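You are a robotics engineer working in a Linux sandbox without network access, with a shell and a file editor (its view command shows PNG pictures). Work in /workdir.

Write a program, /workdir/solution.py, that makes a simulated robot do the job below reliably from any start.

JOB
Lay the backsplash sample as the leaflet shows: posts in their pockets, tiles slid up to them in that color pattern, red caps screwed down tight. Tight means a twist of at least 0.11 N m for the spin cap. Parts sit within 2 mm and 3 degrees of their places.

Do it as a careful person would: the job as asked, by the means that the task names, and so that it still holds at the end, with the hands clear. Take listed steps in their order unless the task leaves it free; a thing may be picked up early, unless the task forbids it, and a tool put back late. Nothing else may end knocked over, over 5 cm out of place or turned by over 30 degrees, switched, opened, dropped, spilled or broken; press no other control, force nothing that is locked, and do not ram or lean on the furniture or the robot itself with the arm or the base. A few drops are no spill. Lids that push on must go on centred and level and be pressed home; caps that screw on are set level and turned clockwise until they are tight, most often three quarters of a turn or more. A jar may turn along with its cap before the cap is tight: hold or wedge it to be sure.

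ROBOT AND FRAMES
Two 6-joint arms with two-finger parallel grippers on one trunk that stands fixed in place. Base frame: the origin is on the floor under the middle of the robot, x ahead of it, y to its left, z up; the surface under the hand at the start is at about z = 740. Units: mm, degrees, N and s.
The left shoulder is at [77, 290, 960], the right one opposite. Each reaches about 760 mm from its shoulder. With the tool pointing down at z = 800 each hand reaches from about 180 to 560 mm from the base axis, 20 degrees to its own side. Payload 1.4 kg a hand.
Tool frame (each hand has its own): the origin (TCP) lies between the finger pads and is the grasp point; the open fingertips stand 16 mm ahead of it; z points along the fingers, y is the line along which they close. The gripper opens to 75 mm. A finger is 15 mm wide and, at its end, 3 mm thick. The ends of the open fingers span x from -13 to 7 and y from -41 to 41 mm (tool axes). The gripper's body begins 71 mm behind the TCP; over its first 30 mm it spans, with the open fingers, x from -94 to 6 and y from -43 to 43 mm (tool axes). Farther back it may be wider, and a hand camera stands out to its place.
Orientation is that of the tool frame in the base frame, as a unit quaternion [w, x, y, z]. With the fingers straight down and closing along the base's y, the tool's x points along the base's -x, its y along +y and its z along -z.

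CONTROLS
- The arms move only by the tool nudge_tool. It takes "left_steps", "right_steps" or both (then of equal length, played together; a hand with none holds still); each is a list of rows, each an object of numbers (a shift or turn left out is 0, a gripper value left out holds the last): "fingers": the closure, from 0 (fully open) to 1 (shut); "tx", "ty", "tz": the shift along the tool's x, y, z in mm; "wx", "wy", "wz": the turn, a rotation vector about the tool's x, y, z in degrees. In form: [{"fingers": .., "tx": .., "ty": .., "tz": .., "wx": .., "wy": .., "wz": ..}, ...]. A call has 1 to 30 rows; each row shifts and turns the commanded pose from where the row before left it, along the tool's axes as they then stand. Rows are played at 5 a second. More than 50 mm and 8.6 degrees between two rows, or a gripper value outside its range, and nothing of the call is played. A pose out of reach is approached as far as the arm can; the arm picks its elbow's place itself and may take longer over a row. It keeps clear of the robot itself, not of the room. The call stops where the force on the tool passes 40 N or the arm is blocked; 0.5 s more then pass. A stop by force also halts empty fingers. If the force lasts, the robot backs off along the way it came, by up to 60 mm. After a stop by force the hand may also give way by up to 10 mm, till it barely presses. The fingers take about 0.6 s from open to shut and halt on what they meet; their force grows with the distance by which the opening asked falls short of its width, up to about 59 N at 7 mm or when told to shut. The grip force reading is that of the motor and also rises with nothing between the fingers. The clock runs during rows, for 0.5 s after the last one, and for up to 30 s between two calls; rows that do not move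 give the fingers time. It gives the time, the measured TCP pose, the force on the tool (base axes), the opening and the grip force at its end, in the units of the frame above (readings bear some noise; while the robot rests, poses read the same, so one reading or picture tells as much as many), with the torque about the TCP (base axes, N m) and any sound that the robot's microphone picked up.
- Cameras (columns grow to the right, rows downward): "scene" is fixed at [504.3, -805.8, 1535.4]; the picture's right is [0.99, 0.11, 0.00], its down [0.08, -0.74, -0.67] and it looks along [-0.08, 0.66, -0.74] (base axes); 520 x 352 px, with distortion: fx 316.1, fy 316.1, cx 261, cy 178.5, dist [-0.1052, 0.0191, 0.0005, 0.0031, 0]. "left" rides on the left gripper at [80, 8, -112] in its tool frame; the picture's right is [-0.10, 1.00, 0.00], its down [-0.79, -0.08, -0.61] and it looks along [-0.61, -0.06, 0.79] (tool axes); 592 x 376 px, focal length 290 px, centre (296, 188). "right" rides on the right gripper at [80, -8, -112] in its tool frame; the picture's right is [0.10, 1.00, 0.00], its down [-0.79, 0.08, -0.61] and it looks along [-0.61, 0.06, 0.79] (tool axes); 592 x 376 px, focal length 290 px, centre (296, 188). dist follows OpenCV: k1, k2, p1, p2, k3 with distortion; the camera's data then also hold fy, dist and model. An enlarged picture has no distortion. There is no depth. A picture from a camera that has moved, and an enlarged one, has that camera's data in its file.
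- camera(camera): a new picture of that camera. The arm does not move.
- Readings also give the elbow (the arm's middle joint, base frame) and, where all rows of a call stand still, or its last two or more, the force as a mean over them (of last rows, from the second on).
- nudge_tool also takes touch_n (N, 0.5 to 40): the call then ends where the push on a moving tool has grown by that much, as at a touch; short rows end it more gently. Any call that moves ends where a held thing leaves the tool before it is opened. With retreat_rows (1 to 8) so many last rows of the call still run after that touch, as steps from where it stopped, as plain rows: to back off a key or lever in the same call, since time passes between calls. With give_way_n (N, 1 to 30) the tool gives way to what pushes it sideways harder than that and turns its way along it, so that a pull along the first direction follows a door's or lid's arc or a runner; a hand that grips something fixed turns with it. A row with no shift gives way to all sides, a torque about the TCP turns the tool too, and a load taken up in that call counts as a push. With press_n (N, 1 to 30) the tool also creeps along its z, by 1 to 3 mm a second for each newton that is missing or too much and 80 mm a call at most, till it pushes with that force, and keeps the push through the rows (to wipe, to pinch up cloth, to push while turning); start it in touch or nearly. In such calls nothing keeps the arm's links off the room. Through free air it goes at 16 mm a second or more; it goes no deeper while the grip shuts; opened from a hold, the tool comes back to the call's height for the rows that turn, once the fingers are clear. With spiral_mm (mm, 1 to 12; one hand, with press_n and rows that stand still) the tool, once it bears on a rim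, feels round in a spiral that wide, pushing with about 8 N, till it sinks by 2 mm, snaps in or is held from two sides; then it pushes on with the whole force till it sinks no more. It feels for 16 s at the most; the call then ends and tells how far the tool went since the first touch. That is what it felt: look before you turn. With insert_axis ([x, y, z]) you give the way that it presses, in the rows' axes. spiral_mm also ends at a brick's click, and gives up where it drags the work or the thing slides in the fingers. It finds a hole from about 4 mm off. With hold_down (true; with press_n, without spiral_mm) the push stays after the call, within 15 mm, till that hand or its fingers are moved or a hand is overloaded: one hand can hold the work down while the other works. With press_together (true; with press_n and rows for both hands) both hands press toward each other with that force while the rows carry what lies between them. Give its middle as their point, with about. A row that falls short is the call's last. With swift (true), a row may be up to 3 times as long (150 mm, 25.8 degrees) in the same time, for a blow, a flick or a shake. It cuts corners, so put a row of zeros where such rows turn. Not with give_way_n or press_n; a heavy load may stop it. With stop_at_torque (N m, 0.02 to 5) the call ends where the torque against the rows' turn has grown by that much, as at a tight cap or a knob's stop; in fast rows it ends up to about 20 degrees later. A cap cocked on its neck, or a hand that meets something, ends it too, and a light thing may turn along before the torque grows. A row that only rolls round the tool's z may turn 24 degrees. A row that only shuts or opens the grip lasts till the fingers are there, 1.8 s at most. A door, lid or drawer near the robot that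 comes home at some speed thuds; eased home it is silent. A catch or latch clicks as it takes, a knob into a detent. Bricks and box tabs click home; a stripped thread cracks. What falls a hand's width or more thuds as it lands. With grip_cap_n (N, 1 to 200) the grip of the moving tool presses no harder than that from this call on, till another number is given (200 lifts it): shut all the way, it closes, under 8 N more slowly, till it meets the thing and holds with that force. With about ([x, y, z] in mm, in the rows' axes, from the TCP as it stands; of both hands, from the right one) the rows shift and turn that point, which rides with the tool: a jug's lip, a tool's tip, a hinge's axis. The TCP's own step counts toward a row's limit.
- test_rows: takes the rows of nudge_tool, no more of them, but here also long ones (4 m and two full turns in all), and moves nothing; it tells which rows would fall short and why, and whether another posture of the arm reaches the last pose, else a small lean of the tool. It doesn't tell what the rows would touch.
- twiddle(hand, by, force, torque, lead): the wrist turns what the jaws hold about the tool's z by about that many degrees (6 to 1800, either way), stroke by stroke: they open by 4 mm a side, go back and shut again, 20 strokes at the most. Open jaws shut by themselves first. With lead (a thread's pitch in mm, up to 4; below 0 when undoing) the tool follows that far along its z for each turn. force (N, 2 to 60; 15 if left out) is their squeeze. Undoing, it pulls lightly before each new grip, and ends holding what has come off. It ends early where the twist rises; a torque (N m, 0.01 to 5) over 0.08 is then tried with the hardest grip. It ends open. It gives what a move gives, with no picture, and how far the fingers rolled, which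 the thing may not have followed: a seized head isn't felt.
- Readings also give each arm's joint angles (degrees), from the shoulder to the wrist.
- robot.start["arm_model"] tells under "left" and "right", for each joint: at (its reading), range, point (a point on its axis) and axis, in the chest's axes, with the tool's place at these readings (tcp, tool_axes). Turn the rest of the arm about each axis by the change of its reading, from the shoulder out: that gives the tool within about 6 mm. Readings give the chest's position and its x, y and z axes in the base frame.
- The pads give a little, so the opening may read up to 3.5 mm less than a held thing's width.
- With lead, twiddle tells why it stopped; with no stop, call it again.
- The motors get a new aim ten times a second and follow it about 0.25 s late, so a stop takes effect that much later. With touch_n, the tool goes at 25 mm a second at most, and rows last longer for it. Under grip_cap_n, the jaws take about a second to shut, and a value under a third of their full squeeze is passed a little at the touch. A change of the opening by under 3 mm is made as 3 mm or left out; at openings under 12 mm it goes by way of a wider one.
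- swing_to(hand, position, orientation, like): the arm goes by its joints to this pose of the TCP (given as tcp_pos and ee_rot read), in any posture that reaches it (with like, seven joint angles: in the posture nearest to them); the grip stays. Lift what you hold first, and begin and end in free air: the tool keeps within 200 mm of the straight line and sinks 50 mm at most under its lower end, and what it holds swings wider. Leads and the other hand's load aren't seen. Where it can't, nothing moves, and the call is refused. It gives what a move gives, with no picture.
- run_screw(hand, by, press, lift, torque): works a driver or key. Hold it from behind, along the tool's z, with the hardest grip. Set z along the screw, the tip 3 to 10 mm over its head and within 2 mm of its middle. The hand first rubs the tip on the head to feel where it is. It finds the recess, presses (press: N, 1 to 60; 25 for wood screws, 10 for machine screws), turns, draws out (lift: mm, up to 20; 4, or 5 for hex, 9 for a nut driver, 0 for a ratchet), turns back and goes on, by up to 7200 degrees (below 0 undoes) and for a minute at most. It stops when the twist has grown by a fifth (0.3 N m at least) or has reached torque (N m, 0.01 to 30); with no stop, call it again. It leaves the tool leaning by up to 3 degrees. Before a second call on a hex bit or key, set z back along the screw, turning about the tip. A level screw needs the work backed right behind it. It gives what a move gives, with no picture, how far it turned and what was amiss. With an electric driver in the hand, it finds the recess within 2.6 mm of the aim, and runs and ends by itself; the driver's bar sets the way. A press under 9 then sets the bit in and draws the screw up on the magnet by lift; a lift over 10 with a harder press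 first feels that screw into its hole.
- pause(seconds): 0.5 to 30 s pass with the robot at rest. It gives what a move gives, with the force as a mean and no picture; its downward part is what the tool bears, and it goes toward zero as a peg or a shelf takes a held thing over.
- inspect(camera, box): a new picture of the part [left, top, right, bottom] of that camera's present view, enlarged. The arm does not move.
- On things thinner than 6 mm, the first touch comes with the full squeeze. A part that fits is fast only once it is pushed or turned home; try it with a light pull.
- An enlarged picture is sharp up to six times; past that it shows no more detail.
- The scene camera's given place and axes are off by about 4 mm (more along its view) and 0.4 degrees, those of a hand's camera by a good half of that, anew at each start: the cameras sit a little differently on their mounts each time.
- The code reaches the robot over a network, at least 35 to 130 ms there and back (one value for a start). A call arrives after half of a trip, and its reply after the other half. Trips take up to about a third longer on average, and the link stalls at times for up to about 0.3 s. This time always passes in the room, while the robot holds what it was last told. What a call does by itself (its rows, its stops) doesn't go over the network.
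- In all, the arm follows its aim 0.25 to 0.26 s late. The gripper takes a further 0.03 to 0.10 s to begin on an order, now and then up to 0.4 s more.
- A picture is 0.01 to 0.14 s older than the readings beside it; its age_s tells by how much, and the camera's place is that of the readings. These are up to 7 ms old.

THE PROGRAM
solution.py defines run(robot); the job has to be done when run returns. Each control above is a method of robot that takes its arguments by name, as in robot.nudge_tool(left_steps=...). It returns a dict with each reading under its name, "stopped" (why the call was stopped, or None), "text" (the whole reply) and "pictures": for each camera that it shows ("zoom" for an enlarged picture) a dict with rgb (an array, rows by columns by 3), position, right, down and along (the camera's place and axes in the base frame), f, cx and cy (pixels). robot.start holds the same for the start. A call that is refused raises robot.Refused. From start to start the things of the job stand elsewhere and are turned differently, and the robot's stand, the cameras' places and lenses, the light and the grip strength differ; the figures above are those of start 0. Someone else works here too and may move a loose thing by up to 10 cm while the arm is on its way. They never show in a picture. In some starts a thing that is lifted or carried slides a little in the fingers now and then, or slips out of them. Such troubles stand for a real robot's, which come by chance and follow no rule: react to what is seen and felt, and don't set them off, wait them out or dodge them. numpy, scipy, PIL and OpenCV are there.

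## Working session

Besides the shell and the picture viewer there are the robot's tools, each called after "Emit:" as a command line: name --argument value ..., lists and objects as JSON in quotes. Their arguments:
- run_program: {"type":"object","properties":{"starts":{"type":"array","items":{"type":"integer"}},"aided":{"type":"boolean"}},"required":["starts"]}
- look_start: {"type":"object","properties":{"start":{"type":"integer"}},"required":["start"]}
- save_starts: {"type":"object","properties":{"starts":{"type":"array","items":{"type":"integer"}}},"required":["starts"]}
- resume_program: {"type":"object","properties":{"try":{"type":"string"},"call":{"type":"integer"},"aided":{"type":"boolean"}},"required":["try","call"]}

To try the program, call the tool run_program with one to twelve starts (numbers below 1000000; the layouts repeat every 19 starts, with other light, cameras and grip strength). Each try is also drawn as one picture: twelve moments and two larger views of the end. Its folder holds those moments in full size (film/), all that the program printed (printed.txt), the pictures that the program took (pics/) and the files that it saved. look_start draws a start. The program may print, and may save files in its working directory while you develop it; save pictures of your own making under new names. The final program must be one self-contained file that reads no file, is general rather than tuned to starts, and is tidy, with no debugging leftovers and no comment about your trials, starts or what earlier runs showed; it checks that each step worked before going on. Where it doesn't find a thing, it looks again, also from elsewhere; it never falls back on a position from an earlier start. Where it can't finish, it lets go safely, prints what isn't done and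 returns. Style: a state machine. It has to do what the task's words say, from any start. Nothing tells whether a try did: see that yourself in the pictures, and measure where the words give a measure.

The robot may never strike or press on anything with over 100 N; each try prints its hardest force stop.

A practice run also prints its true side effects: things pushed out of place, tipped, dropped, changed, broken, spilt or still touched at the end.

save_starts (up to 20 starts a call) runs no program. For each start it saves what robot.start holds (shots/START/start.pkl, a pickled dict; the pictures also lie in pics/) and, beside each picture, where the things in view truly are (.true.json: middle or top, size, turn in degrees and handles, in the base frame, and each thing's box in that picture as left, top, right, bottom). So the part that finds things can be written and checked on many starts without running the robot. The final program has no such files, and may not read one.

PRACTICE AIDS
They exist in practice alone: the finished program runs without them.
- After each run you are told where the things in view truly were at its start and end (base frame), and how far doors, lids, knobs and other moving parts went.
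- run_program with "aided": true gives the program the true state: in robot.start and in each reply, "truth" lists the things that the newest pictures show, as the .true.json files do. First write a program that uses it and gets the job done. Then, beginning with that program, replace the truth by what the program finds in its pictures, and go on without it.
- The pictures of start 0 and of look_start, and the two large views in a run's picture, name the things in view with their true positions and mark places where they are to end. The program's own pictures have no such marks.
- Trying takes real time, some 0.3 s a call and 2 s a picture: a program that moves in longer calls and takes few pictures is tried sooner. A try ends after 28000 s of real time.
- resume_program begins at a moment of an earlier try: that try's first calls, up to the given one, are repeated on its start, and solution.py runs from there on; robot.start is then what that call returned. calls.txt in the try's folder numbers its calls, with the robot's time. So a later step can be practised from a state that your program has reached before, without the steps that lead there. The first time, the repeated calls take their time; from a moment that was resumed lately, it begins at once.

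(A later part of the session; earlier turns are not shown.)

View /workdir/tmp/m.png

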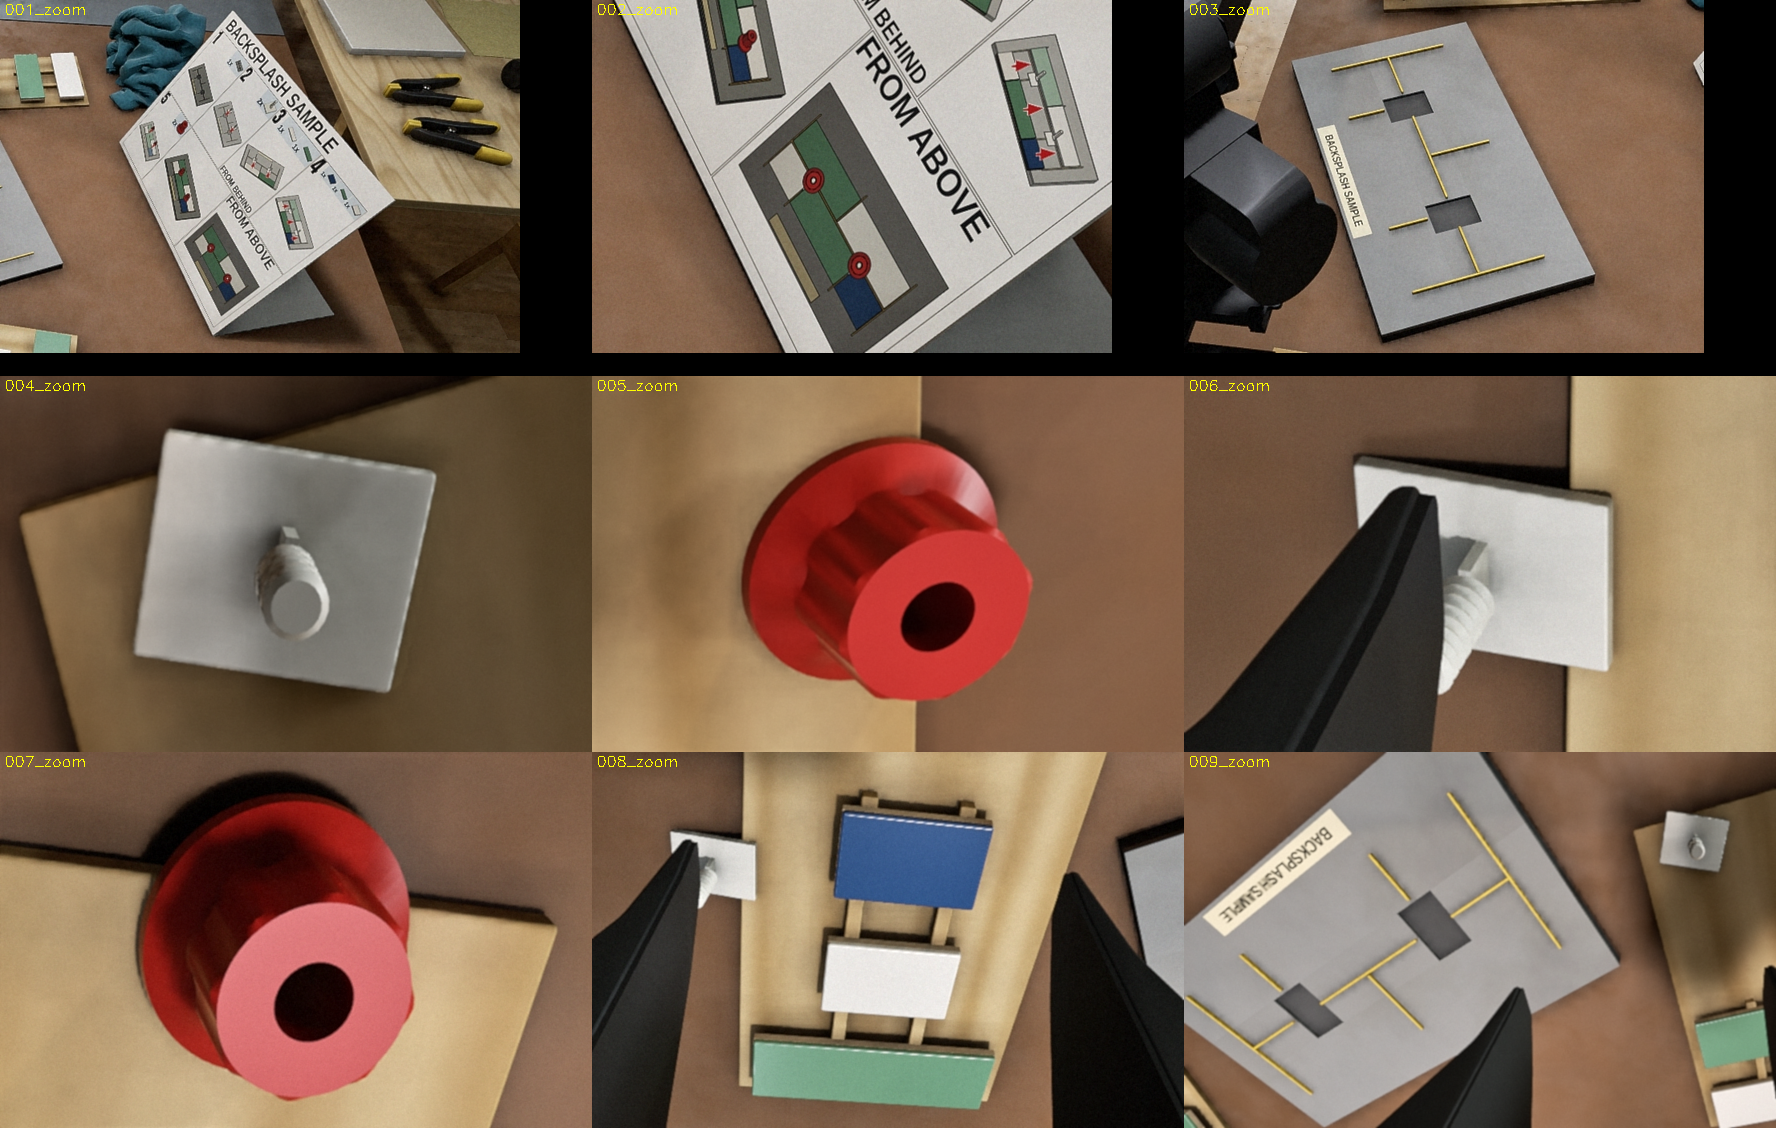

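View /workdir/tmp/m2.png

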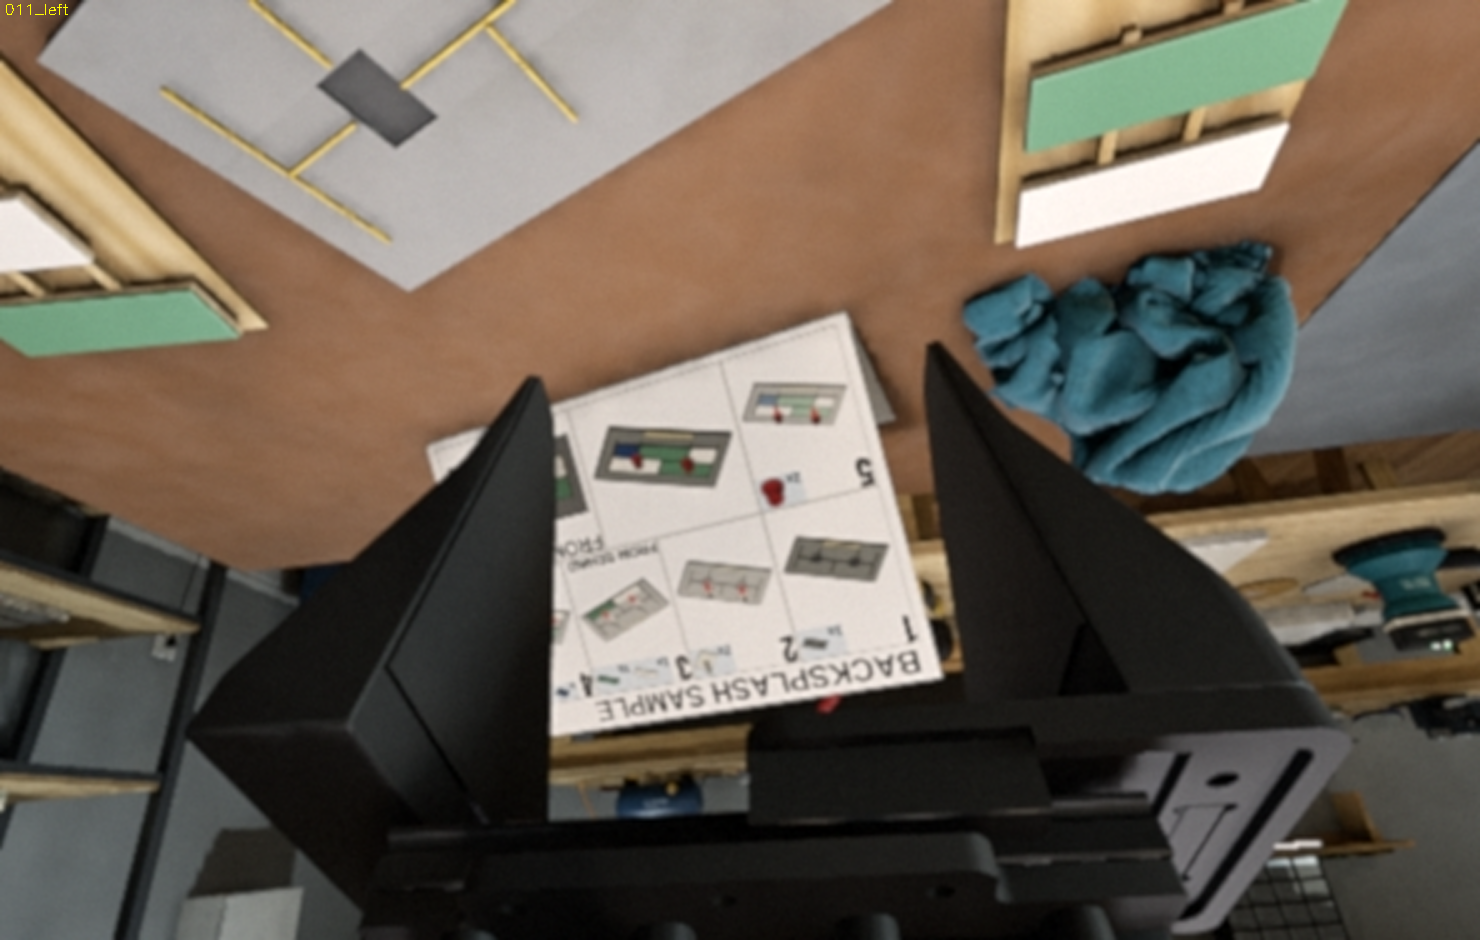

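View /workdir/runs/003_start0/film.png

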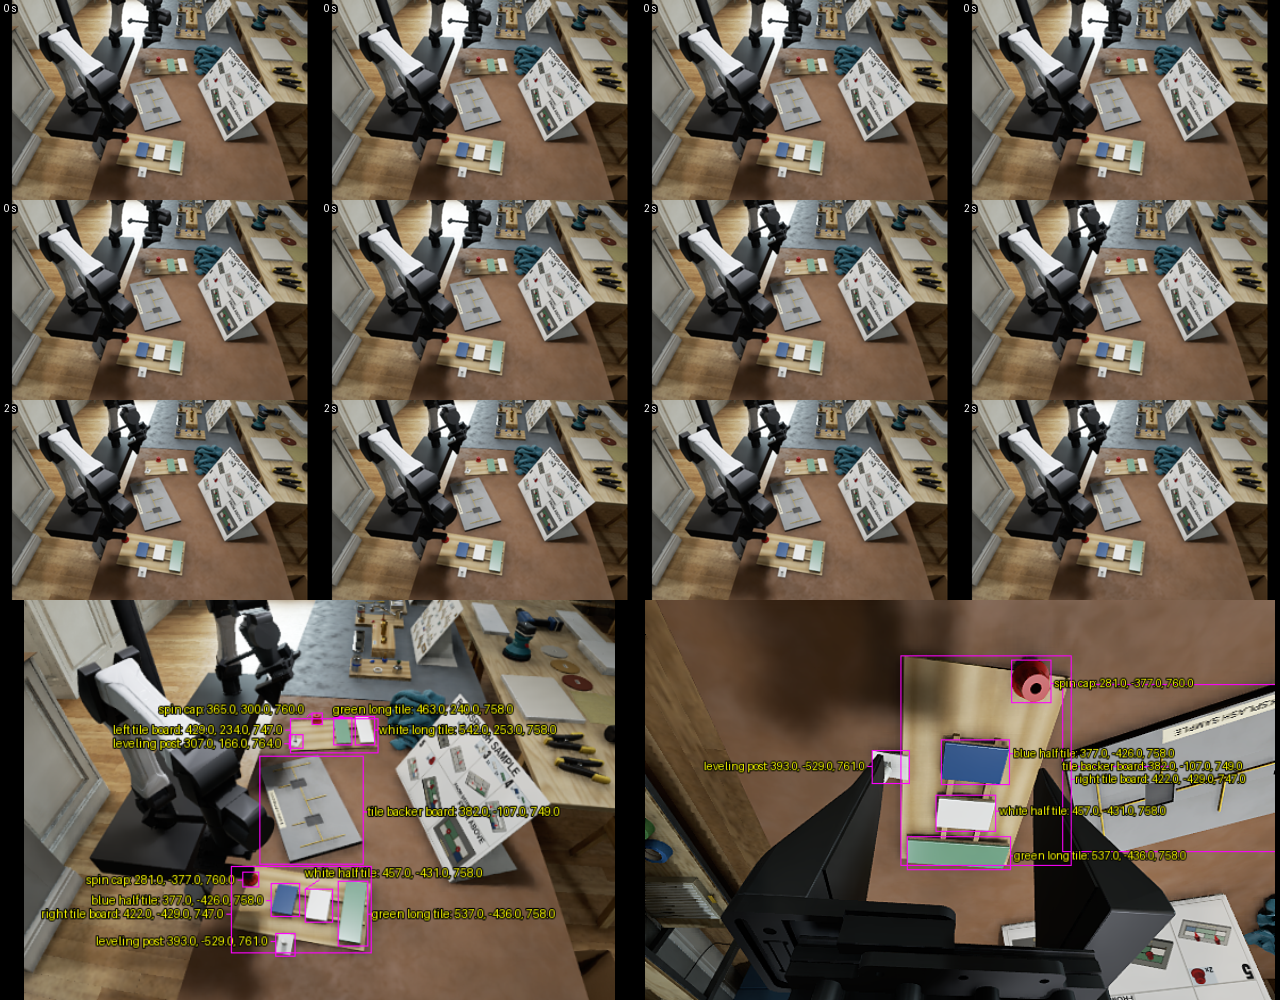

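```bash
cd /workdir; cat > solution.py <<'EOF'
import numpy as np
def run(robot):
    r=robot.nudge_tool(left_steps=[{"tz":-10,"ty":-25,"wy":-5}]*6)
    r=robot.nudge_tool(left_steps=[{"tx":-10,"ty":-8,"tz":8,"wy":-6}]*6)
    print(r["text"])
    r=robot.camera(camera="left")
    for y in range(20,260,55):
        for x in range(150,450,90):
            r=robot.inspect(camera="left", box=[x,y,x+110,y+70])
EOF
```

```text
(no output)
```

Emit:
run_program --starts '[0]'

```text
start 0: the program ran to its end; ended at 5 s after 23 calls; force stops 0; side effects: none; picture: runs/004_start0/film.png
truly, at the start (base frame, mm): tile backer board middle [382.0, -107.0, 749.0], turned -65.0 degrees; green long tile middle [537.0, -436.0, 758.0], turned -94.0 degrees; white long tile middle [542.0, 253.0, 758.0], turned -80.0 degrees; green long tile middle [463.0, 240.0, 758.0], turned -80.0 degrees; white half tile middle [457.0, -431.0, 758.0], turned -94.0 degrees; blue half tile middle [377.0, -426.0, 758.0], turned -94.0 degrees; leveling post middle [307.0, 166.0, 764.0], turned 167.0 degrees; leveling post middle [393.0, -529.0, 761.0], turned 178.0 degrees; spin cap middle [365.0, 300.0, 760.0], turned 40.0 degrees; spin cap middle [281.0, -377.0, 760.0], turned 157.0 degrees; right tile board middle [422.0, -429.0, 747.0], turned -94.0 degrees; left tile board middle [429.0, 234.0, 747.0], turned -80.0 degrees
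truly, at the end (base frame, mm): tile backer board middle [382.0, -107.0, 749.0], turned -65.0 degrees; green long tile middle [537.0, -436.0, 758.0], turned -94.0 degrees; white long tile middle [542.0, 253.0, 758.0], turned -80.0 degrees; green long tile middle [463.0, 240.0, 758.0], turned -80.0 degrees; white half tile middle [457.0, -431.0, 758.0], turned -94.0 degrees; blue half tile middle [377.0, -426.0, 758.0], turned -94.0 degrees; leveling post middle [307.0, 166.0, 764.0], turned 167.0 degrees; leveling post middle [393.0, -529.0, 761.0], turned 178.0 degrees; spin cap middle [365.0, 300.0, 760.0], turned 40.0 degrees; spin cap middle [281.0, -377.0, 760.0], turned 157.0 degrees; right tile board middle [422.0, -429.0, 747.0], turned -94.0 degrees; left tile board middle [429.0, 234.0, 747.0], turned -80.0 degrees
t: 3.5
left_tcp_pos: [371.8, -71.2, 1055.6]
left_ee_rot: [0.543, -0.005, 0.839, -0.007]
left_wrist_force: [2.1, -4.7, 2.9]
left_moment: [0.04, 0.08, -0.02]
left_finger_gap: 75.1
left_finger_force: 0.1
left_joint angles: [64.2, 19.0, 0.0, 83.1, 33.4, 144.9, 40.9]
left_elbow: [105.8, 204.1, 1210.1]
right_tcp_pos: [266.5, -456.8, 957.9]
right_ee_rot: [-0.005, 0.001, 1.0, -0.005]
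right_wrist_force: [0.0, -0.1, 0.1]
right_moment: [-0.01, -0.03, 0.02]
right_finger_gap: 75.1
right_finger_force: 0.2
right_joint angles: [-31.6, 5.5, 0.0, 104.0, 70.7, 90.8, -31.4]
right_elbow: [99.2, -324.1, 1223.1]
left joints allow a turn about the tool's z of: [160.0, -70.0]
chest position: [0.0, -0.2, 960.0]
chest axes: [[1.0, 0.0, 0.0], [0.0, 1.0, 0.0], [0.0, 0.0, 1.0]]
```

```bash
cd /workdir; python3 -c "
import cv2,json,glob,numpy as np
D='runs/004_start0/pics/'
base=json.load(open(D+'003_left.json'))
S=5
can=np.zeros((376*S,592*S,3),np.uint8)
for f in sorted(glob.glob(D+'*zoom.png')):
    j=json.load(open(f[:-3]+'json')); im=cv2.imread(f)
    def K(c,s=1): return np.array([[c['f']*s,0,c['cx']*s],[0,c['f']*s,c['cy']*s],[0,0,1]])
    def R(c): return np.array([c['right'],c['down'],c['along']])
    H=K(base,S)@R(base)@R(j).T@np.linalg.inv(K(j))
    w=cv2.warpPerspective(im,H,can.shape[1::-1],flags=cv2.INTER_CUBIC); m=cv2.warpPerspective(np.ones(im.shape[:2],np.uint8),H,can.shape[1::-1],flags=cv2.INTER_NEAREST)
    m=cv2.erode(m,np.ones((5,5)))
    can[m>0]=w[m>0]
    
print(j,base)
can=can[20*S:310*S,150*S:530*S][::-1,::-1]
cv2.imwrite('tmp/leaf.png',can)
"
```

```text
{'position': [236.9, -63.1, 1026.3], 'right': [0.0411, 0.9964, 0.0746], 'down': [-0.2375, -0.0628, 0.9693], 'along': [0.9705, -0.0577, 0.234], 'f': 1556.4, 'cx': -665.5, 'cy': -279.3, 'age_s': 0.125} {'position': [237.1, -63.7, 1027.7], 'right': [0.0409, 0.9965, 0.0719], 'down': [-0.2377, -0.0602, 0.9694], 'along': [0.9704, -0.0567, 0.2344], 'f': 289.7, 'cx': 296.0, 'cy': 188.0, 'age_s': 0.11}
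```

View /workdir/tmp/leaf.png

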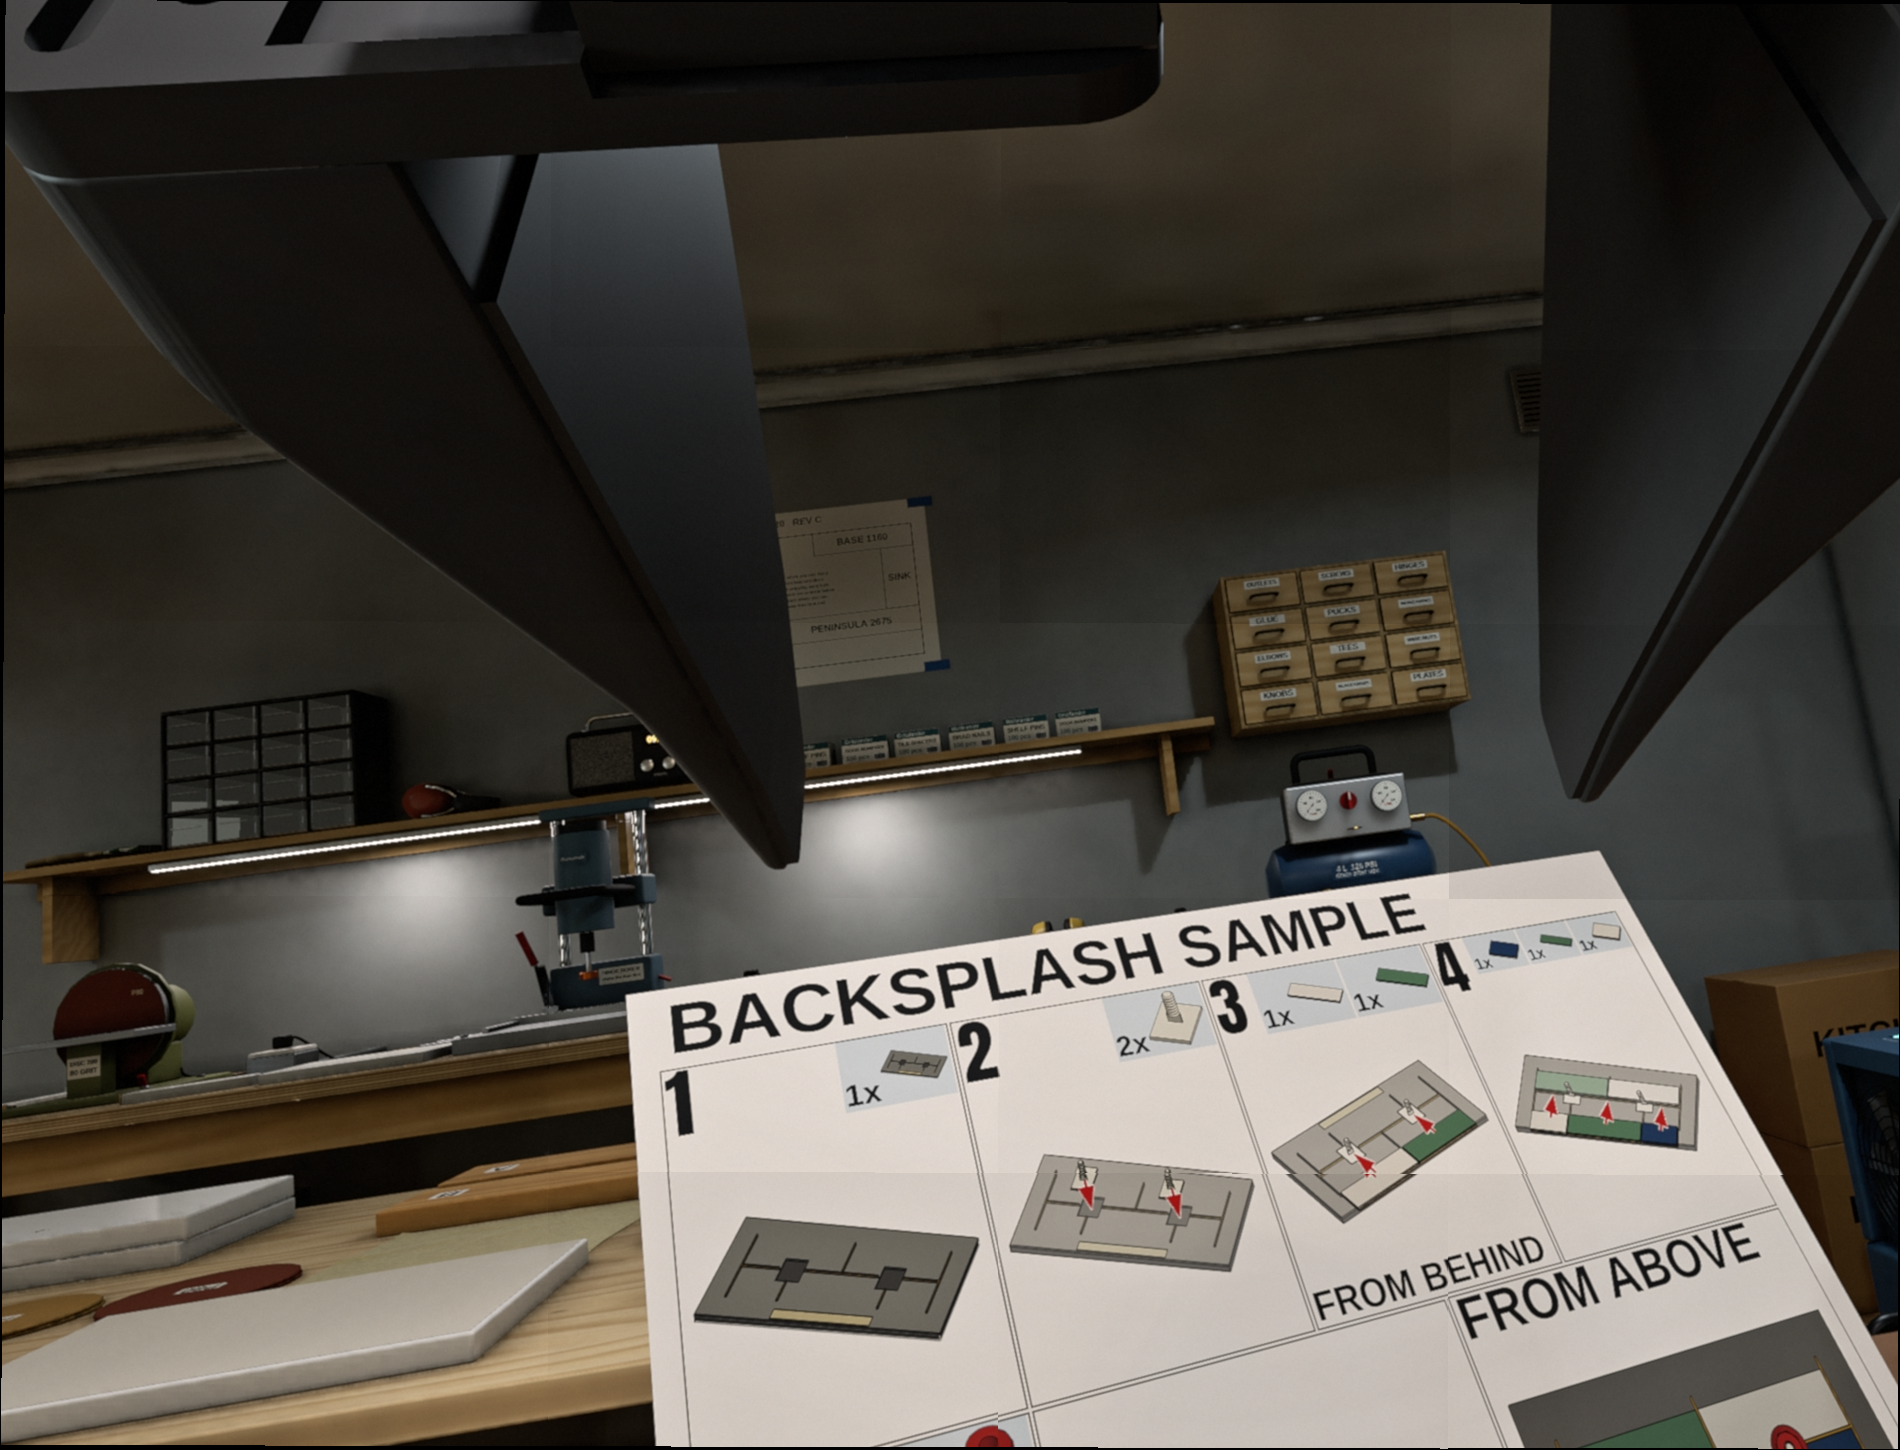

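```bash
cd /workdir; cat > solution.py <<'EOF'
import numpy as np, pickle, time, os, sys
from scipy.spatial.transform import Rotation as Rot
def pose(r,h):
    T=np.eye(4); q=r[h+'_ee_rot']; T[:3,:3]=Rot.from_quat([q[1],q[2],q[3],q[0]]).as_matrix(); T[:3,3]=r[h+'_tcp_pos']; return T
def run(robot):
    print(os.getcwd(), os.listdir('.'), os.cpu_count())
    h='right'
    r=robot.start
    cmd=pose(r,h)
    def step(rows,tag,**k):
        nonlocal cmd,r
        t0=time.time()
        r=robot.nudge_tool(right_steps=rows,**k)
        for w in rows:
            D=np.eye(4); D[:3,3]=[w.get('tx',0),w.get('ty',0),w.get('tz',0)]; D[:3,:3]=Rot.from_rotvec([w.get('wx',0),w.get('wy',0),w.get('wz',0)],degrees=True).as_matrix()
            cmd=cmd@D
        T=pose(r,h)
        print(tag,'t',r['t'],'pos',T[:3,3],'err',np.round(T[:3,3]-cmd[:3,3],1),np.round(Rot.from_matrix(T[:3,:3]@cmd[:3,:3].T).as_rotvec(degrees=True),1),'F',r[h+'_wrist_force'],r[h+'_moment'],r['stopped'],'%.2f'%(time.time()-t0))
    step([{'tx':0}],'zero')
    step([{'tx':-20,'ty':20,'tz':15}]*6,'move')
    step([{'tx':0}],'zero');step([{'tx':0}]*5,'zero5')
    for ax in ['tx','ty','tz']:
        for k in range(6): step([{ax:1}],ax+'+1')
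        for k in range(8): step([{ax:-1}],ax+'-1')
    for ax in ['wx','wy','wz']:
        for k in range(3): step([{ax:1}],ax+'+1')
        for k in range(4): step([{ax:-1}],ax+'-1')
    print(r['text'])
    print(robot.test_rows(right_steps=[{'tx':-100},{'tx':-100},{'tx':-100}])['text'])
    print(robot.pause(seconds=1)['text'])
EOF
```

```text
(no output)
```

Emit:
run_program --starts '[0]'

```text
start 0: the program ran to its end; ended at 54 s after 69 calls; force stops 0; side effects: none; picture: runs/005_start0/film.png
truly, at the start (base frame, mm): tile backer board middle [382.0, -107.0, 749.0], turned -65.0 degrees; green long tile middle [537.0, -436.0, 758.0], turned -94.0 degrees; white long tile middle [542.0, 253.0, 758.0], turned -80.0 degrees; green long tile middle [463.0, 240.0, 758.0], turned -80.0 degrees; white half tile middle [457.0, -431.0, 758.0], turned -94.0 degrees; blue half tile middle [377.0, -426.0, 758.0], turned -94.0 degrees; leveling post middle [307.0, 166.0, 764.0], turned 167.0 degrees; leveling post middle [393.0, -529.0, 761.0], turned 178.0 degrees; spin cap middle [365.0, 300.0, 760.0], turned 40.0 degrees; spin cap middle [281.0, -377.0, 760.0], turned 157.0 degrees; right tile board middle [422.0, -429.0, 747.0], turned -94.0 degrees; left tile board middle [429.0, 234.0, 747.0], turned -80.0 degrees
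truly, at the end (base frame, mm): tile backer board middle [382.0, -107.0, 749.0], turned -65.0 degrees; green long tile middle [537.0, -436.0, 758.0], turned -94.0 degrees; white long tile middle [542.0, 253.0, 758.0], turned -80.0 degrees; green long tile middle [463.0, 240.0, 758.0], turned -80.0 degrees; white half tile middle [457.0, -431.0, 758.0], turned -94.0 degrees; blue half tile middle [377.0, -426.0, 758.0], turned -94.0 degrees; leveling post middle [307.0, 166.0, 764.0], turned 167.0 degrees; leveling post middle [393.0, -529.0, 761.0], turned 178.0 degrees; spin cap middle [365.0, 300.0, 760.0], turned 40.0 degrees; spin cap middle [281.0, -377.0, 760.0], turned 157.0 degrees; right tile board middle [422.0, -429.0, 747.0], turned -94.0 degrees; left tile board middle [429.0, 234.0, 747.0], turned -80.0 degrees
 [5.5, 0.5, 0.4] [0.03, 0.06, -0.01] None 1.17
wz+1 t 48.8 pos [ 387.3 -339.   863.7] err [-0.6  0.8 -3.8] [-0.2  0.9  0.6] F [1.4, 0.3, -0.2] [0.0, 0.03, 0.0] None 1.98
wz+1 t 49.5 pos [ 387.5 -339.2  864.2] err [-0.4  0.6 -3.3] [-0.2  0.5  0.7] F [3.6, 0.6, -0.3] [-0.02, 0.01, 0.0] None 1.26
wz-1 t 50.3 pos [ 387.3 -339.1  864.2] err [-0.6  0.7 -3.3] [-0.2  0.7 -0.3] F [2.3, 0.7, -0.5] [0.01, -0.01, -0.04] None 1.71
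wz-1 t 51.0 pos [ 387.3 -339.4  864.2] err [-0.6  0.4 -3.3] [-0.2  0.7 -0.5] F [0.9, 0.0, -0.7] [0.03, -0.01, -0.02] None 1.40
wz-1 t 51.8 pos [ 387.3 -339.5  864.3] err [-0.6  0.3 -3.2] [-0.2  0.7 -0.4] F [0.6, -0.8, -0.7] [0.02, -0.02, -0.02] None 1.07
wz-1 t 52.5 pos [ 387.4 -339.7  864.3] err [-0.5  0.1 -3.2] [-0.2  0.7 -0.4] F [1.3, -1.1, 0.0] [-0.05, -0.01, 0.02] None 1.58
t: 52.5
left_tcp_pos: [308.7, 126.9, 986.2]
left_ee_rot: [0.002, 0.001, 1.0, -0.006]
left_wrist_force: [0.4, -0.4, 0.1]
left_moment: [0.02, -0.03, -0.02]
left_finger_gap: 75.1
left_finger_force: 0.1
left_joint angles: [30.4, 14.5, 0.0, 86.8, 78.2, 89.5, 30.3]
left_elbow: [134.1, 256.8, 1216.2]
right_tcp_pos: [387.4, -339.7, 864.3]
right_ee_rot: [-0.002, -0.004, 1.0, 0.002]
right_wrist_force: [1.3, -1.1, 0.0]
right_moment: [-0.05, -0.01, 0.02]
right_finger_gap: 75.1
right_finger_force: 0.0
right_joint angles: [-6.1, 26.8, 0.0, 98.1, 55.3, 89.8, -6.6]
right_elbow: [197.9, -314.9, 1196.2]
right joints allow a turn about the tool's z of: [130.0, -110.0]
chest position: [0.0, -0.2, 960.0]
chest axes: [[1.0, 0.0, 0.0], [0.0, 1.0, 0.0], [0.0, 0.0, 1.0]]
right hand would fall short: row 2, 3 (row 2: joint 4 at its end (1 is at the shoulder); short by 57.0 mm and 0.0 degrees; no clear posture reaches the last pose from here)
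t: 54.1
left_tcp_pos: [308.7, 126.9, 986.2]
left_ee_rot: [0.002, 0.001, 1.0, -0.006]
left_wrist_force: [0.2, -0.6, 0.4]
left_mean force: [0.1, -0.14, -0.05]
left_moment: [0.01, 0.0, 0.01]
left_finger_gap: 75.1
left_finger_force: 0.0
left_joint angles: [30.4, 14.5, 0.0, 86.8, 78.2, 89.5, 30.3]
left_elbow: [134.1, 256.8, 1216.2]
right_tcp_pos: [387.4, -339.7, 864.3]
right_ee_rot: [-0.002, -0.004, 1.0, 0.002]
right_wrist_force: [1.2, -0.3, 0.3]
right_mean force: [0.91, -0.18, -0.59]
right_moment: [-0.05, -0.02, -0.03]
right_finger_gap: 75.1
right_finger_force: 0.0
right_joint angles: [-6.1, 26.8, 0.0, 98.1, 55.3, 89.8, -6.6]
right_elbow: [197.9, -314.9, 1196.2]
chest position: [0.0, -0.2, 960.0]
chest axes: [[1.0, 0.0, 0.0], [0.0, 1.0, 0.0], [0.0, 0.0, 1.0]]
```

```bash
cd /workdir; head -68 runs/005_start0/printed.txt
```

```text
/workdir/runs/005_start0 ['.link', 'solution.py', 'printed.txt', 'pics'] 2
zero t 0.8 pos [ 266.4 -456.8  957.9] err [-0.2 -0.1  0. ] [0. 0. 0.] F [0.2, 0.6, 0.2] [0.03, 0.01, -0.03] None 1.41
move t 2.5 pos [ 382.4 -338.7  868.4] err [-3.5 -0.8  2.9] [ 0.2  0.2 -0. ] F [-3.3, 0.4, 0.4] [0.01, 0.02, 0.04] None 3.37
zero t 3.3 pos [ 382.5 -338.5  868.3] err [-3.4 -0.6  2.8] [ 0.2  0.1 -0. ] F [-3.2, 0.4, -0.4] [0.03, 0.07, 0.05] None 0.92
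zero5 t 5.0 pos [ 382.6 -338.5  868.4] err [-3.3 -0.6  2.9] [ 0.2  0.1 -0. ] F [-3.3, -0.4, -0.9] [0.03, 0.02, -0.03] None 2.82
tx+1 t 5.7 pos [ 382.7 -338.5  868.4] err [-2.2 -0.7  2.9] [ 0.2  0.1 -0. ] F [-3.5, -0.4, 0.0] [0.05, 0.04, 0.03] None 1.40
tx+1 t 6.5 pos [ 382.8 -338.5  868.4] err [-1.1 -0.7  2.9] [ 0.2  0.1 -0. ] F [-1.3, -0.5, 0.1] [0.0, 0.02, 0.02] None 2.15
tx+1 t 7.2 pos [ 383.2 -338.7  868.3] err [ 0.3 -0.9  2.8] [ 0.2 -0.  -0. ] F [0.4, 0.4, 1.0] [0.03, 0.06, 0.03] None 1.37
tx+1 t 8.0 pos [ 383.3 -338.9  868.1] err [ 1.4 -1.1  2.6] [ 0.2 -0.1 -0. ] F [3.1, 0.3, 1.2] [0.04, 0.04, 0.01] None 1.15
tx+1 t 8.7 pos [ 381.8 -338.3  866.3] err [ 0.9 -0.5  0.7] [ 0.3  0.1 -0. ] F [1.7, -1.0, -0.3] [0.03, 0.04, 0.05] None 1.32
tx+1 t 9.5 pos [ 380.8 -338.1  865.8] err [ 0.9 -0.3  0.2] [ 0.2  0.3 -0. ] F [1.7, 0.6, 0.0] [0.02, 0.0, 0.06] None 1.45
tx-1 t 10.2 pos [ 380.8 -338.1  865.8] err [-0.1 -0.3  0.2] [ 0.2  0.3 -0. ] F [1.7, -0.5, -0.8] [0.02, 0.04, 0.04] None 1.80
tx-1 t 11.0 pos [ 380.7 -338.1  865.7] err [-1.2 -0.3  0.2] [ 0.2  0.3 -0. ] F [0.8, 0.0, 0.4] [0.04, 0.02, 0.05] None 1.23
tx-1 t 11.8 pos [ 380.7 -338.1  865.7] err [-2.2 -0.3  0.2] [ 0.2  0.3 -0. ] F [0.9, 0.4, -0.4] [0.03, 0.03, 0.02] None 2.16
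tx-1 t 12.5 pos [ 380.8 -338.   865.7] err [-3.1 -0.2  0.2] [ 0.2  0.3 -0. ] F [-1.9, 0.4, 1.2] [0.03, 0.0, 0.01] None 2.13
tx-1 t 13.3 pos [ 381.9 -337.9  866.4] err [-3.  -0.1  0.9] [ 0.2  0.2 -0. ] F [-4.0, 0.0, -0.4] [0.02, -0.01, 0.05] None 1.63
tx-1 t 14.0 pos [ 383.3 -338.   866.9] err [-2.6 -0.1  1.4] [ 0.2 -0.  -0. ] F [-3.1, -0.1, -1.0] [-0.01, 0.01, 0.02] None 0.95
tx-1 t 14.8 pos [ 385.3 -338.4  867.3] err [-1.6 -0.5  1.8] [ 0.2 -0.2 -0. ] F [-1.8, 0.0, -0.6] [0.01, 0.01, 0.04] None 1.43
tx-1 t 15.5 pos [ 385.3 -338.4  866.8] err [-2.6 -0.5  1.3] [ 0.2 -0.2 -0. ] F [-2.5, 0.1, 0.2] [-0.02, 0.02, 0.01] None 1.39
ty+1 t 16.3 pos [ 385.6 -337.9  866.7] err [-2.3 -1.   1.2] [ 0.2 -0.2 -0. ] F [-1.3, -0.4, -1.5] [0.0, 0.01, 0.06] None 1.52
ty+1 t 17.0 pos [ 385.9 -337.   866.2] err [-2.  -1.1  0.7] [ 0.2 -0.  -0. ] F [-2.2, 0.5, 0.4] [-0.01, 0.0, 0.04] None 2.06
ty+1 t 17.8 pos [ 386.1 -335.3  865.9] err [-1.8 -0.4  0.4] [0.2 0.  0.1] F [-1.3, -0.5, 0.1] [-0.03, 0.01, 0.01] None 1.58
ty+1 t 18.5 pos [ 386.2 -334.9  865.9] err [-1.7 -1.   0.5] [ 0.2 -0.  -0. ] F [-2.0, -0.8, 0.0] [0.03, -0.01, -0.01] None 1.25
ty+1 t 19.3 pos [ 386.5 -333.7  866.1] err [-1.4 -0.8  0.7] [0.2 0.  0.1] F [-2.2, 0.4, 0.2] [0.0, -0.01, 0.04] None 1.06
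ty+1 t 20.0 pos [ 386.7 -333.1  866.2] err [-1.2 -1.2  0.8] [ 0.2 -0.1 -0. ] F [-1.0, -0.1, -0.4] [-0.01, -0.01, 0.03] None 1.40
ty-1 t 20.8 pos [ 386.7 -333.2  866.2] err [-1.2 -0.3  0.8] [ 0.2 -0.  -0. ] F [-2.7, -0.1, 0.6] [0.0, -0.02, 0.05] None 1.82
ty-1 t 21.5 pos [ 386.7 -333.5  865.9] err [-1.2  0.4  0.5] [ 0.2 -0.  -0. ] F [-2.4, -0.4, -0.8] [-0.02, 0.05, 0.01] None 1.98
ty-1 t 22.3 pos [ 386.2 -334.4  866. ] err [-1.7  0.5  0.5] [ 0.2 -0.  -0.1] F [-1.9, 0.9, 0.1] [0.01, 0.04, -0.02] None 1.95
ty-1 t 23.1 pos [ 386.4 -334.4  866.1] err [-1.5  1.5  0.6] [ 0.2 -0.  -0.1] F [-2.5, 0.8, 0.8] [0.0, -0.01, -0.01] None 0.94
ty-1 t 23.8 pos [ 386.4 -334.9  866.1] err [-1.5  2.   0.6] [ 0.1 -0.2 -0.2] F [-1.9, 1.0, -1.0] [0.0, -0.01, -0.01] None 1.20
ty-1 t 24.6 pos [ 386.5 -335.5  865.8] err [-1.4  2.4  0.3] [ 0.1 -0.2 -0.1] F [-2.3, 0.2, -0.9] [0.0, 0.02, -0.02] None 1.53
ty-1 t 25.3 pos [ 386.4 -336.8  865.9] err [-1.5  2.1  0.4] [ 0.1 -0.2 -0.1] F [-2.2, 1.4, 0.0] [0.08, 0.0, 0.03] None 1.53
ty-1 t 26.1 pos [ 386.4 -338.1  866. ] err [-1.5  1.8  0.5] [ 0.1 -0.2 -0.2] F [-2.2, 0.6, 0.4] [0.04, -0.01, -0.04] None 1.12
tz+1 t 26.8 pos [ 386.5 -338.1  866. ] err [-1.4  1.8  1.5] [ 0.1 -0.2 -0.2] F [-2.9, 0.6, -0.4] [0.01, 0.01, -0.06] None 1.06
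tz+1 t 27.6 pos [ 386.8 -338.1  865.7] err [-1.1  1.8  2.2] [ 0.1 -0.2 -0.1] F [-0.8, 0.4, 1.4] [0.06, 0.02, -0.01] None 1.74
tz+1 t 28.3 pos [ 386.9 -337.9  865.1] err [-1.   2.   2.6] [ 0.1 -0.2 -0.1] F [-0.7, -0.2, 0.4] [0.01, 0.04, -0.04] None 1.18
tz+1 t 29.1 pos [ 386.9 -338.   865.1] err [-1.   1.9  3.6] [ 0.1 -0.2 -0.1] F [-1.7, 0.5, 1.5] [0.03, 0.0, 0.0] None 0.88
tz+1 t 29.8 pos [ 387.3 -338.1  864.3] err [-0.6  1.8  3.8] [ 0.1 -0.2 -0.1] F [-2.0, -0.1, -1.0] [0.03, 0.04, -0.04] None 0.92
tz+1 t 30.6 pos [ 388.4 -338.1  863.9] err [0.5 1.8 4.4] [ 0.2 -0.5 -0.1] F [-0.3, 0.6, 1.2] [0.04, 0.0, -0.01] None 0.98
tz-1 t 31.3 pos [ 388.3 -338.2  863.9] err [0.4 1.7 3.4] [ 0.2 -0.5 -0.1] F [0.0, 0.4, 0.4] [0.0, 0.05, -0.01] None 0.88
tz-1 t 32.1 pos [ 388.3 -338.2  863.9] err [0.4 1.7 2.4] [ 0.2 -0.5 -0.2] F [-1.2, 0.0, 0.5] [0.04, 0.03, -0.03] None 0.85
tz-1 t 32.9 pos [ 388.  -338.2  864.1] err [0.1 1.7 1.6] [ 0.2 -0.3 -0.2] F [0.7, 0.3, -0.6] [0.02, 0.0, -0.05] None 1.58
tz-1 t 33.6 pos [ 388.1 -338.2  864.1] err [0.2 1.7 0.6] [ 0.2 -0.3 -0.2] F [-0.4, 0.3, 0.9] [0.02, -0.02, -0.02] None 1.01
tz-1 t 34.4 pos [ 387.8 -338.3  864.1] err [-0.1  1.6 -0.4] [ 0.1 -0.2 -0.1] F [-1.6, 1.0, 0.3] [-0.02, -0.01, -0.03] None 1.11
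tz-1 t 35.1 pos [ 387.  -338.2  864.2] err [-0.9  1.7 -1.3] [ 0.2 -0.1 -0.2] F [-2.1, 0.1, -0.1] [0.01, -0.07, -0.03] None 1.07
tz-1 t 35.9 pos [ 386.8 -338.1  864.9] err [-1.1  1.7 -1.6] [ 0.2 -0.1 -0.2] F [-2.8, 0.3, -0.5] [0.01, -0.03, -0.01] None 0.99
tz-1 t 36.6 pos [ 386.5 -338.1  865.3] err [-1.4  1.7 -2.2] [ 0.2 -0.  -0.2] F [-1.4, 0.1, -1.2] [0.01, -0.04, 0.01] None 1.08
wx+1 t 37.4 pos [ 386.8 -338.6  865.3] err [-1.1  1.2 -2.2] [ 0.7 -0.  -0. ] F [-1.5, 0.4, -0.8] [0.07, 0.0, 0.0] None 1.12
wx+1 t 38.1 pos [ 386.9 -340.5  865.6] err [-1.  -0.7 -1.9] [ 0.5  0.1 -0. ] F [-1.2, -0.3, -0.2] [0.05, -0.01, 0.04] None 1.75
wx+1 t 38.9 pos [ 387.2 -340.5  865.8] err [-0.7 -0.7 -1.7] [0.5 0.2 0.1] F [-0.2, -0.4, -0.6] [0.02, 0.0, 0.03] None 1.05
wx-1 t 39.7 pos [ 386.7 -340.   865.7] err [-1.2 -0.2 -1.8] [-0.2  0.2  0.1] F [-2.7, -0.4, -0.4] [0.01, -0.01, 0.02] None 1.53
wx-1 t 40.5 pos [ 386.7 -339.6  865.7] err [-1.2  0.2 -1.8] [-0.5  0.1 -0. ] F [-1.6, 0.4, -0.2] [-0.02, -0.02, -0.06] None 1.63
wx-1 t 41.2 pos [ 386.9 -339.2  865.4] err [-1.   0.6 -2.1] [-0.6  0.  -0.1] F [0.1, 0.6, 0.2] [-0.04, 0.02, -0.03] None 1.91
wx-1 t 42.0 pos [ 386.5 -338.7  866.1] err [-1.4  1.1 -1.4] [-0.4  0.1 -0.2] F [-1.4, 0.8, -0.3] [-0.07, -0.01, -0.04] None 1.66
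wy+1 t 42.7 pos [ 387.7 -338.6  868.8] err [-0.2  1.2  1.3] [-0.4 -0.5 -0.2] F [-4.4, 0.6, -0.8] [-0.02, -0.03, 0.0] None 1.60
wy+1 t 43.5 pos [ 387.6 -338.7  868.4] err [-0.3  1.1  0.9] [-0.3 -0.6 -0.2] F [-2.5, 0.7, -1.0] [-0.04, -0.04, 0.01] None 2.27
wy+1 t 44.2 pos [ 387.7 -338.7  868.4] err [-0.2  1.1  0.9] [-0.2 -0.5 -0.1] F [-2.2, 0.9, -0.1] [-0.03, -0.01, 0.0] None 1.43
wy-1 t 45.0 pos [ 389.5 -339.   868. ] err [1.6 0.8 0.5] [-0.2 -0.1 -0.2] F [2.0, 0.5, 0.0] [-0.02, -0.02, -0.02] None 1.31
wy-1 t 45.8 pos [ 387.3 -338.9  864.4] err [-0.6  0.9 -3.1] [-0.2  1.1 -0.2] F [3.6, -0.1, -0.6] [0.0, 0.05, -0.03] None 1.24
wy-1 t 46.5 pos [ 387.5 -339.   864.9] err [-0.4  0.8 -2.6] [-0.3  0.8 -0.2] F [2.9, 0.5, -0.5] [-0.05, 0.02, -0.02] None 1.15
wy-1 t 47.3 pos [ 388.1 -339.1  864.3] err [ 0.2  0.7 -3.2] [-0.4  0.9 -0.2] F [4.6, -0.3, 0.6] [-0.02, 0.05, -0.05] None 1.66
wz+1 t 48.0 pos [ 387.6 -339.1  864.1] err [-0.3  0.7 -3.4] [-0.2  0.8  0.6] F [5.5, 0.5, 0.4] [0.03, 0.06, -0.01] None 1.17
wz+1 t 48.8 pos [ 387.3 -339.   863.7] err [-0.6  0.8 -3.8] [-0.2  0.9  0.6] F [1.4, 0.3, -0.2] [0.0, 0.03, 0.0] None 1.98
wz+1 t 49.5 pos [ 387.5 -339.2  864.2] err [-0.4  0.6 -3.3] [-0.2  0.5  0.7] F [3.6, 0.6, -0.3] [-0.02, 0.01, 0.0] None 1.26
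wz-1 t 50.3 pos [ 387.3 -339.1  864.2] err [-0.6  0.7 -3.3] [-0.2  0.7 -0.3] F [2.3, 0.7, -0.5] [0.01, -0.01, -0.04] None 1.71
wz-1 t 51.0 pos [ 387.3 -339.4  864.2] err [-0.6  0.4 -3.3] [-0.2  0.7 -0.5] F [0.9, 0.0, -0.7] [0.03, -0.01, -0.02] None 1.40
wz-1 t 51.8 pos [ 387.3 -339.5  864.3] err [-0.6  0.3 -3.2] [-0.2  0.7 -0.4] F [0.6, -0.8, -0.7] [0.02, -0.02, -0.02] None 1.07
wz-1 t 52.5 pos [ 387.4 -339.7  864.3] err [-0.5  0.1 -3.2] [-0.2  0.7 -0.4] F [1.3, -1.1, 0.0] [-0.05, -0.01, 0.02] None 1.58
```

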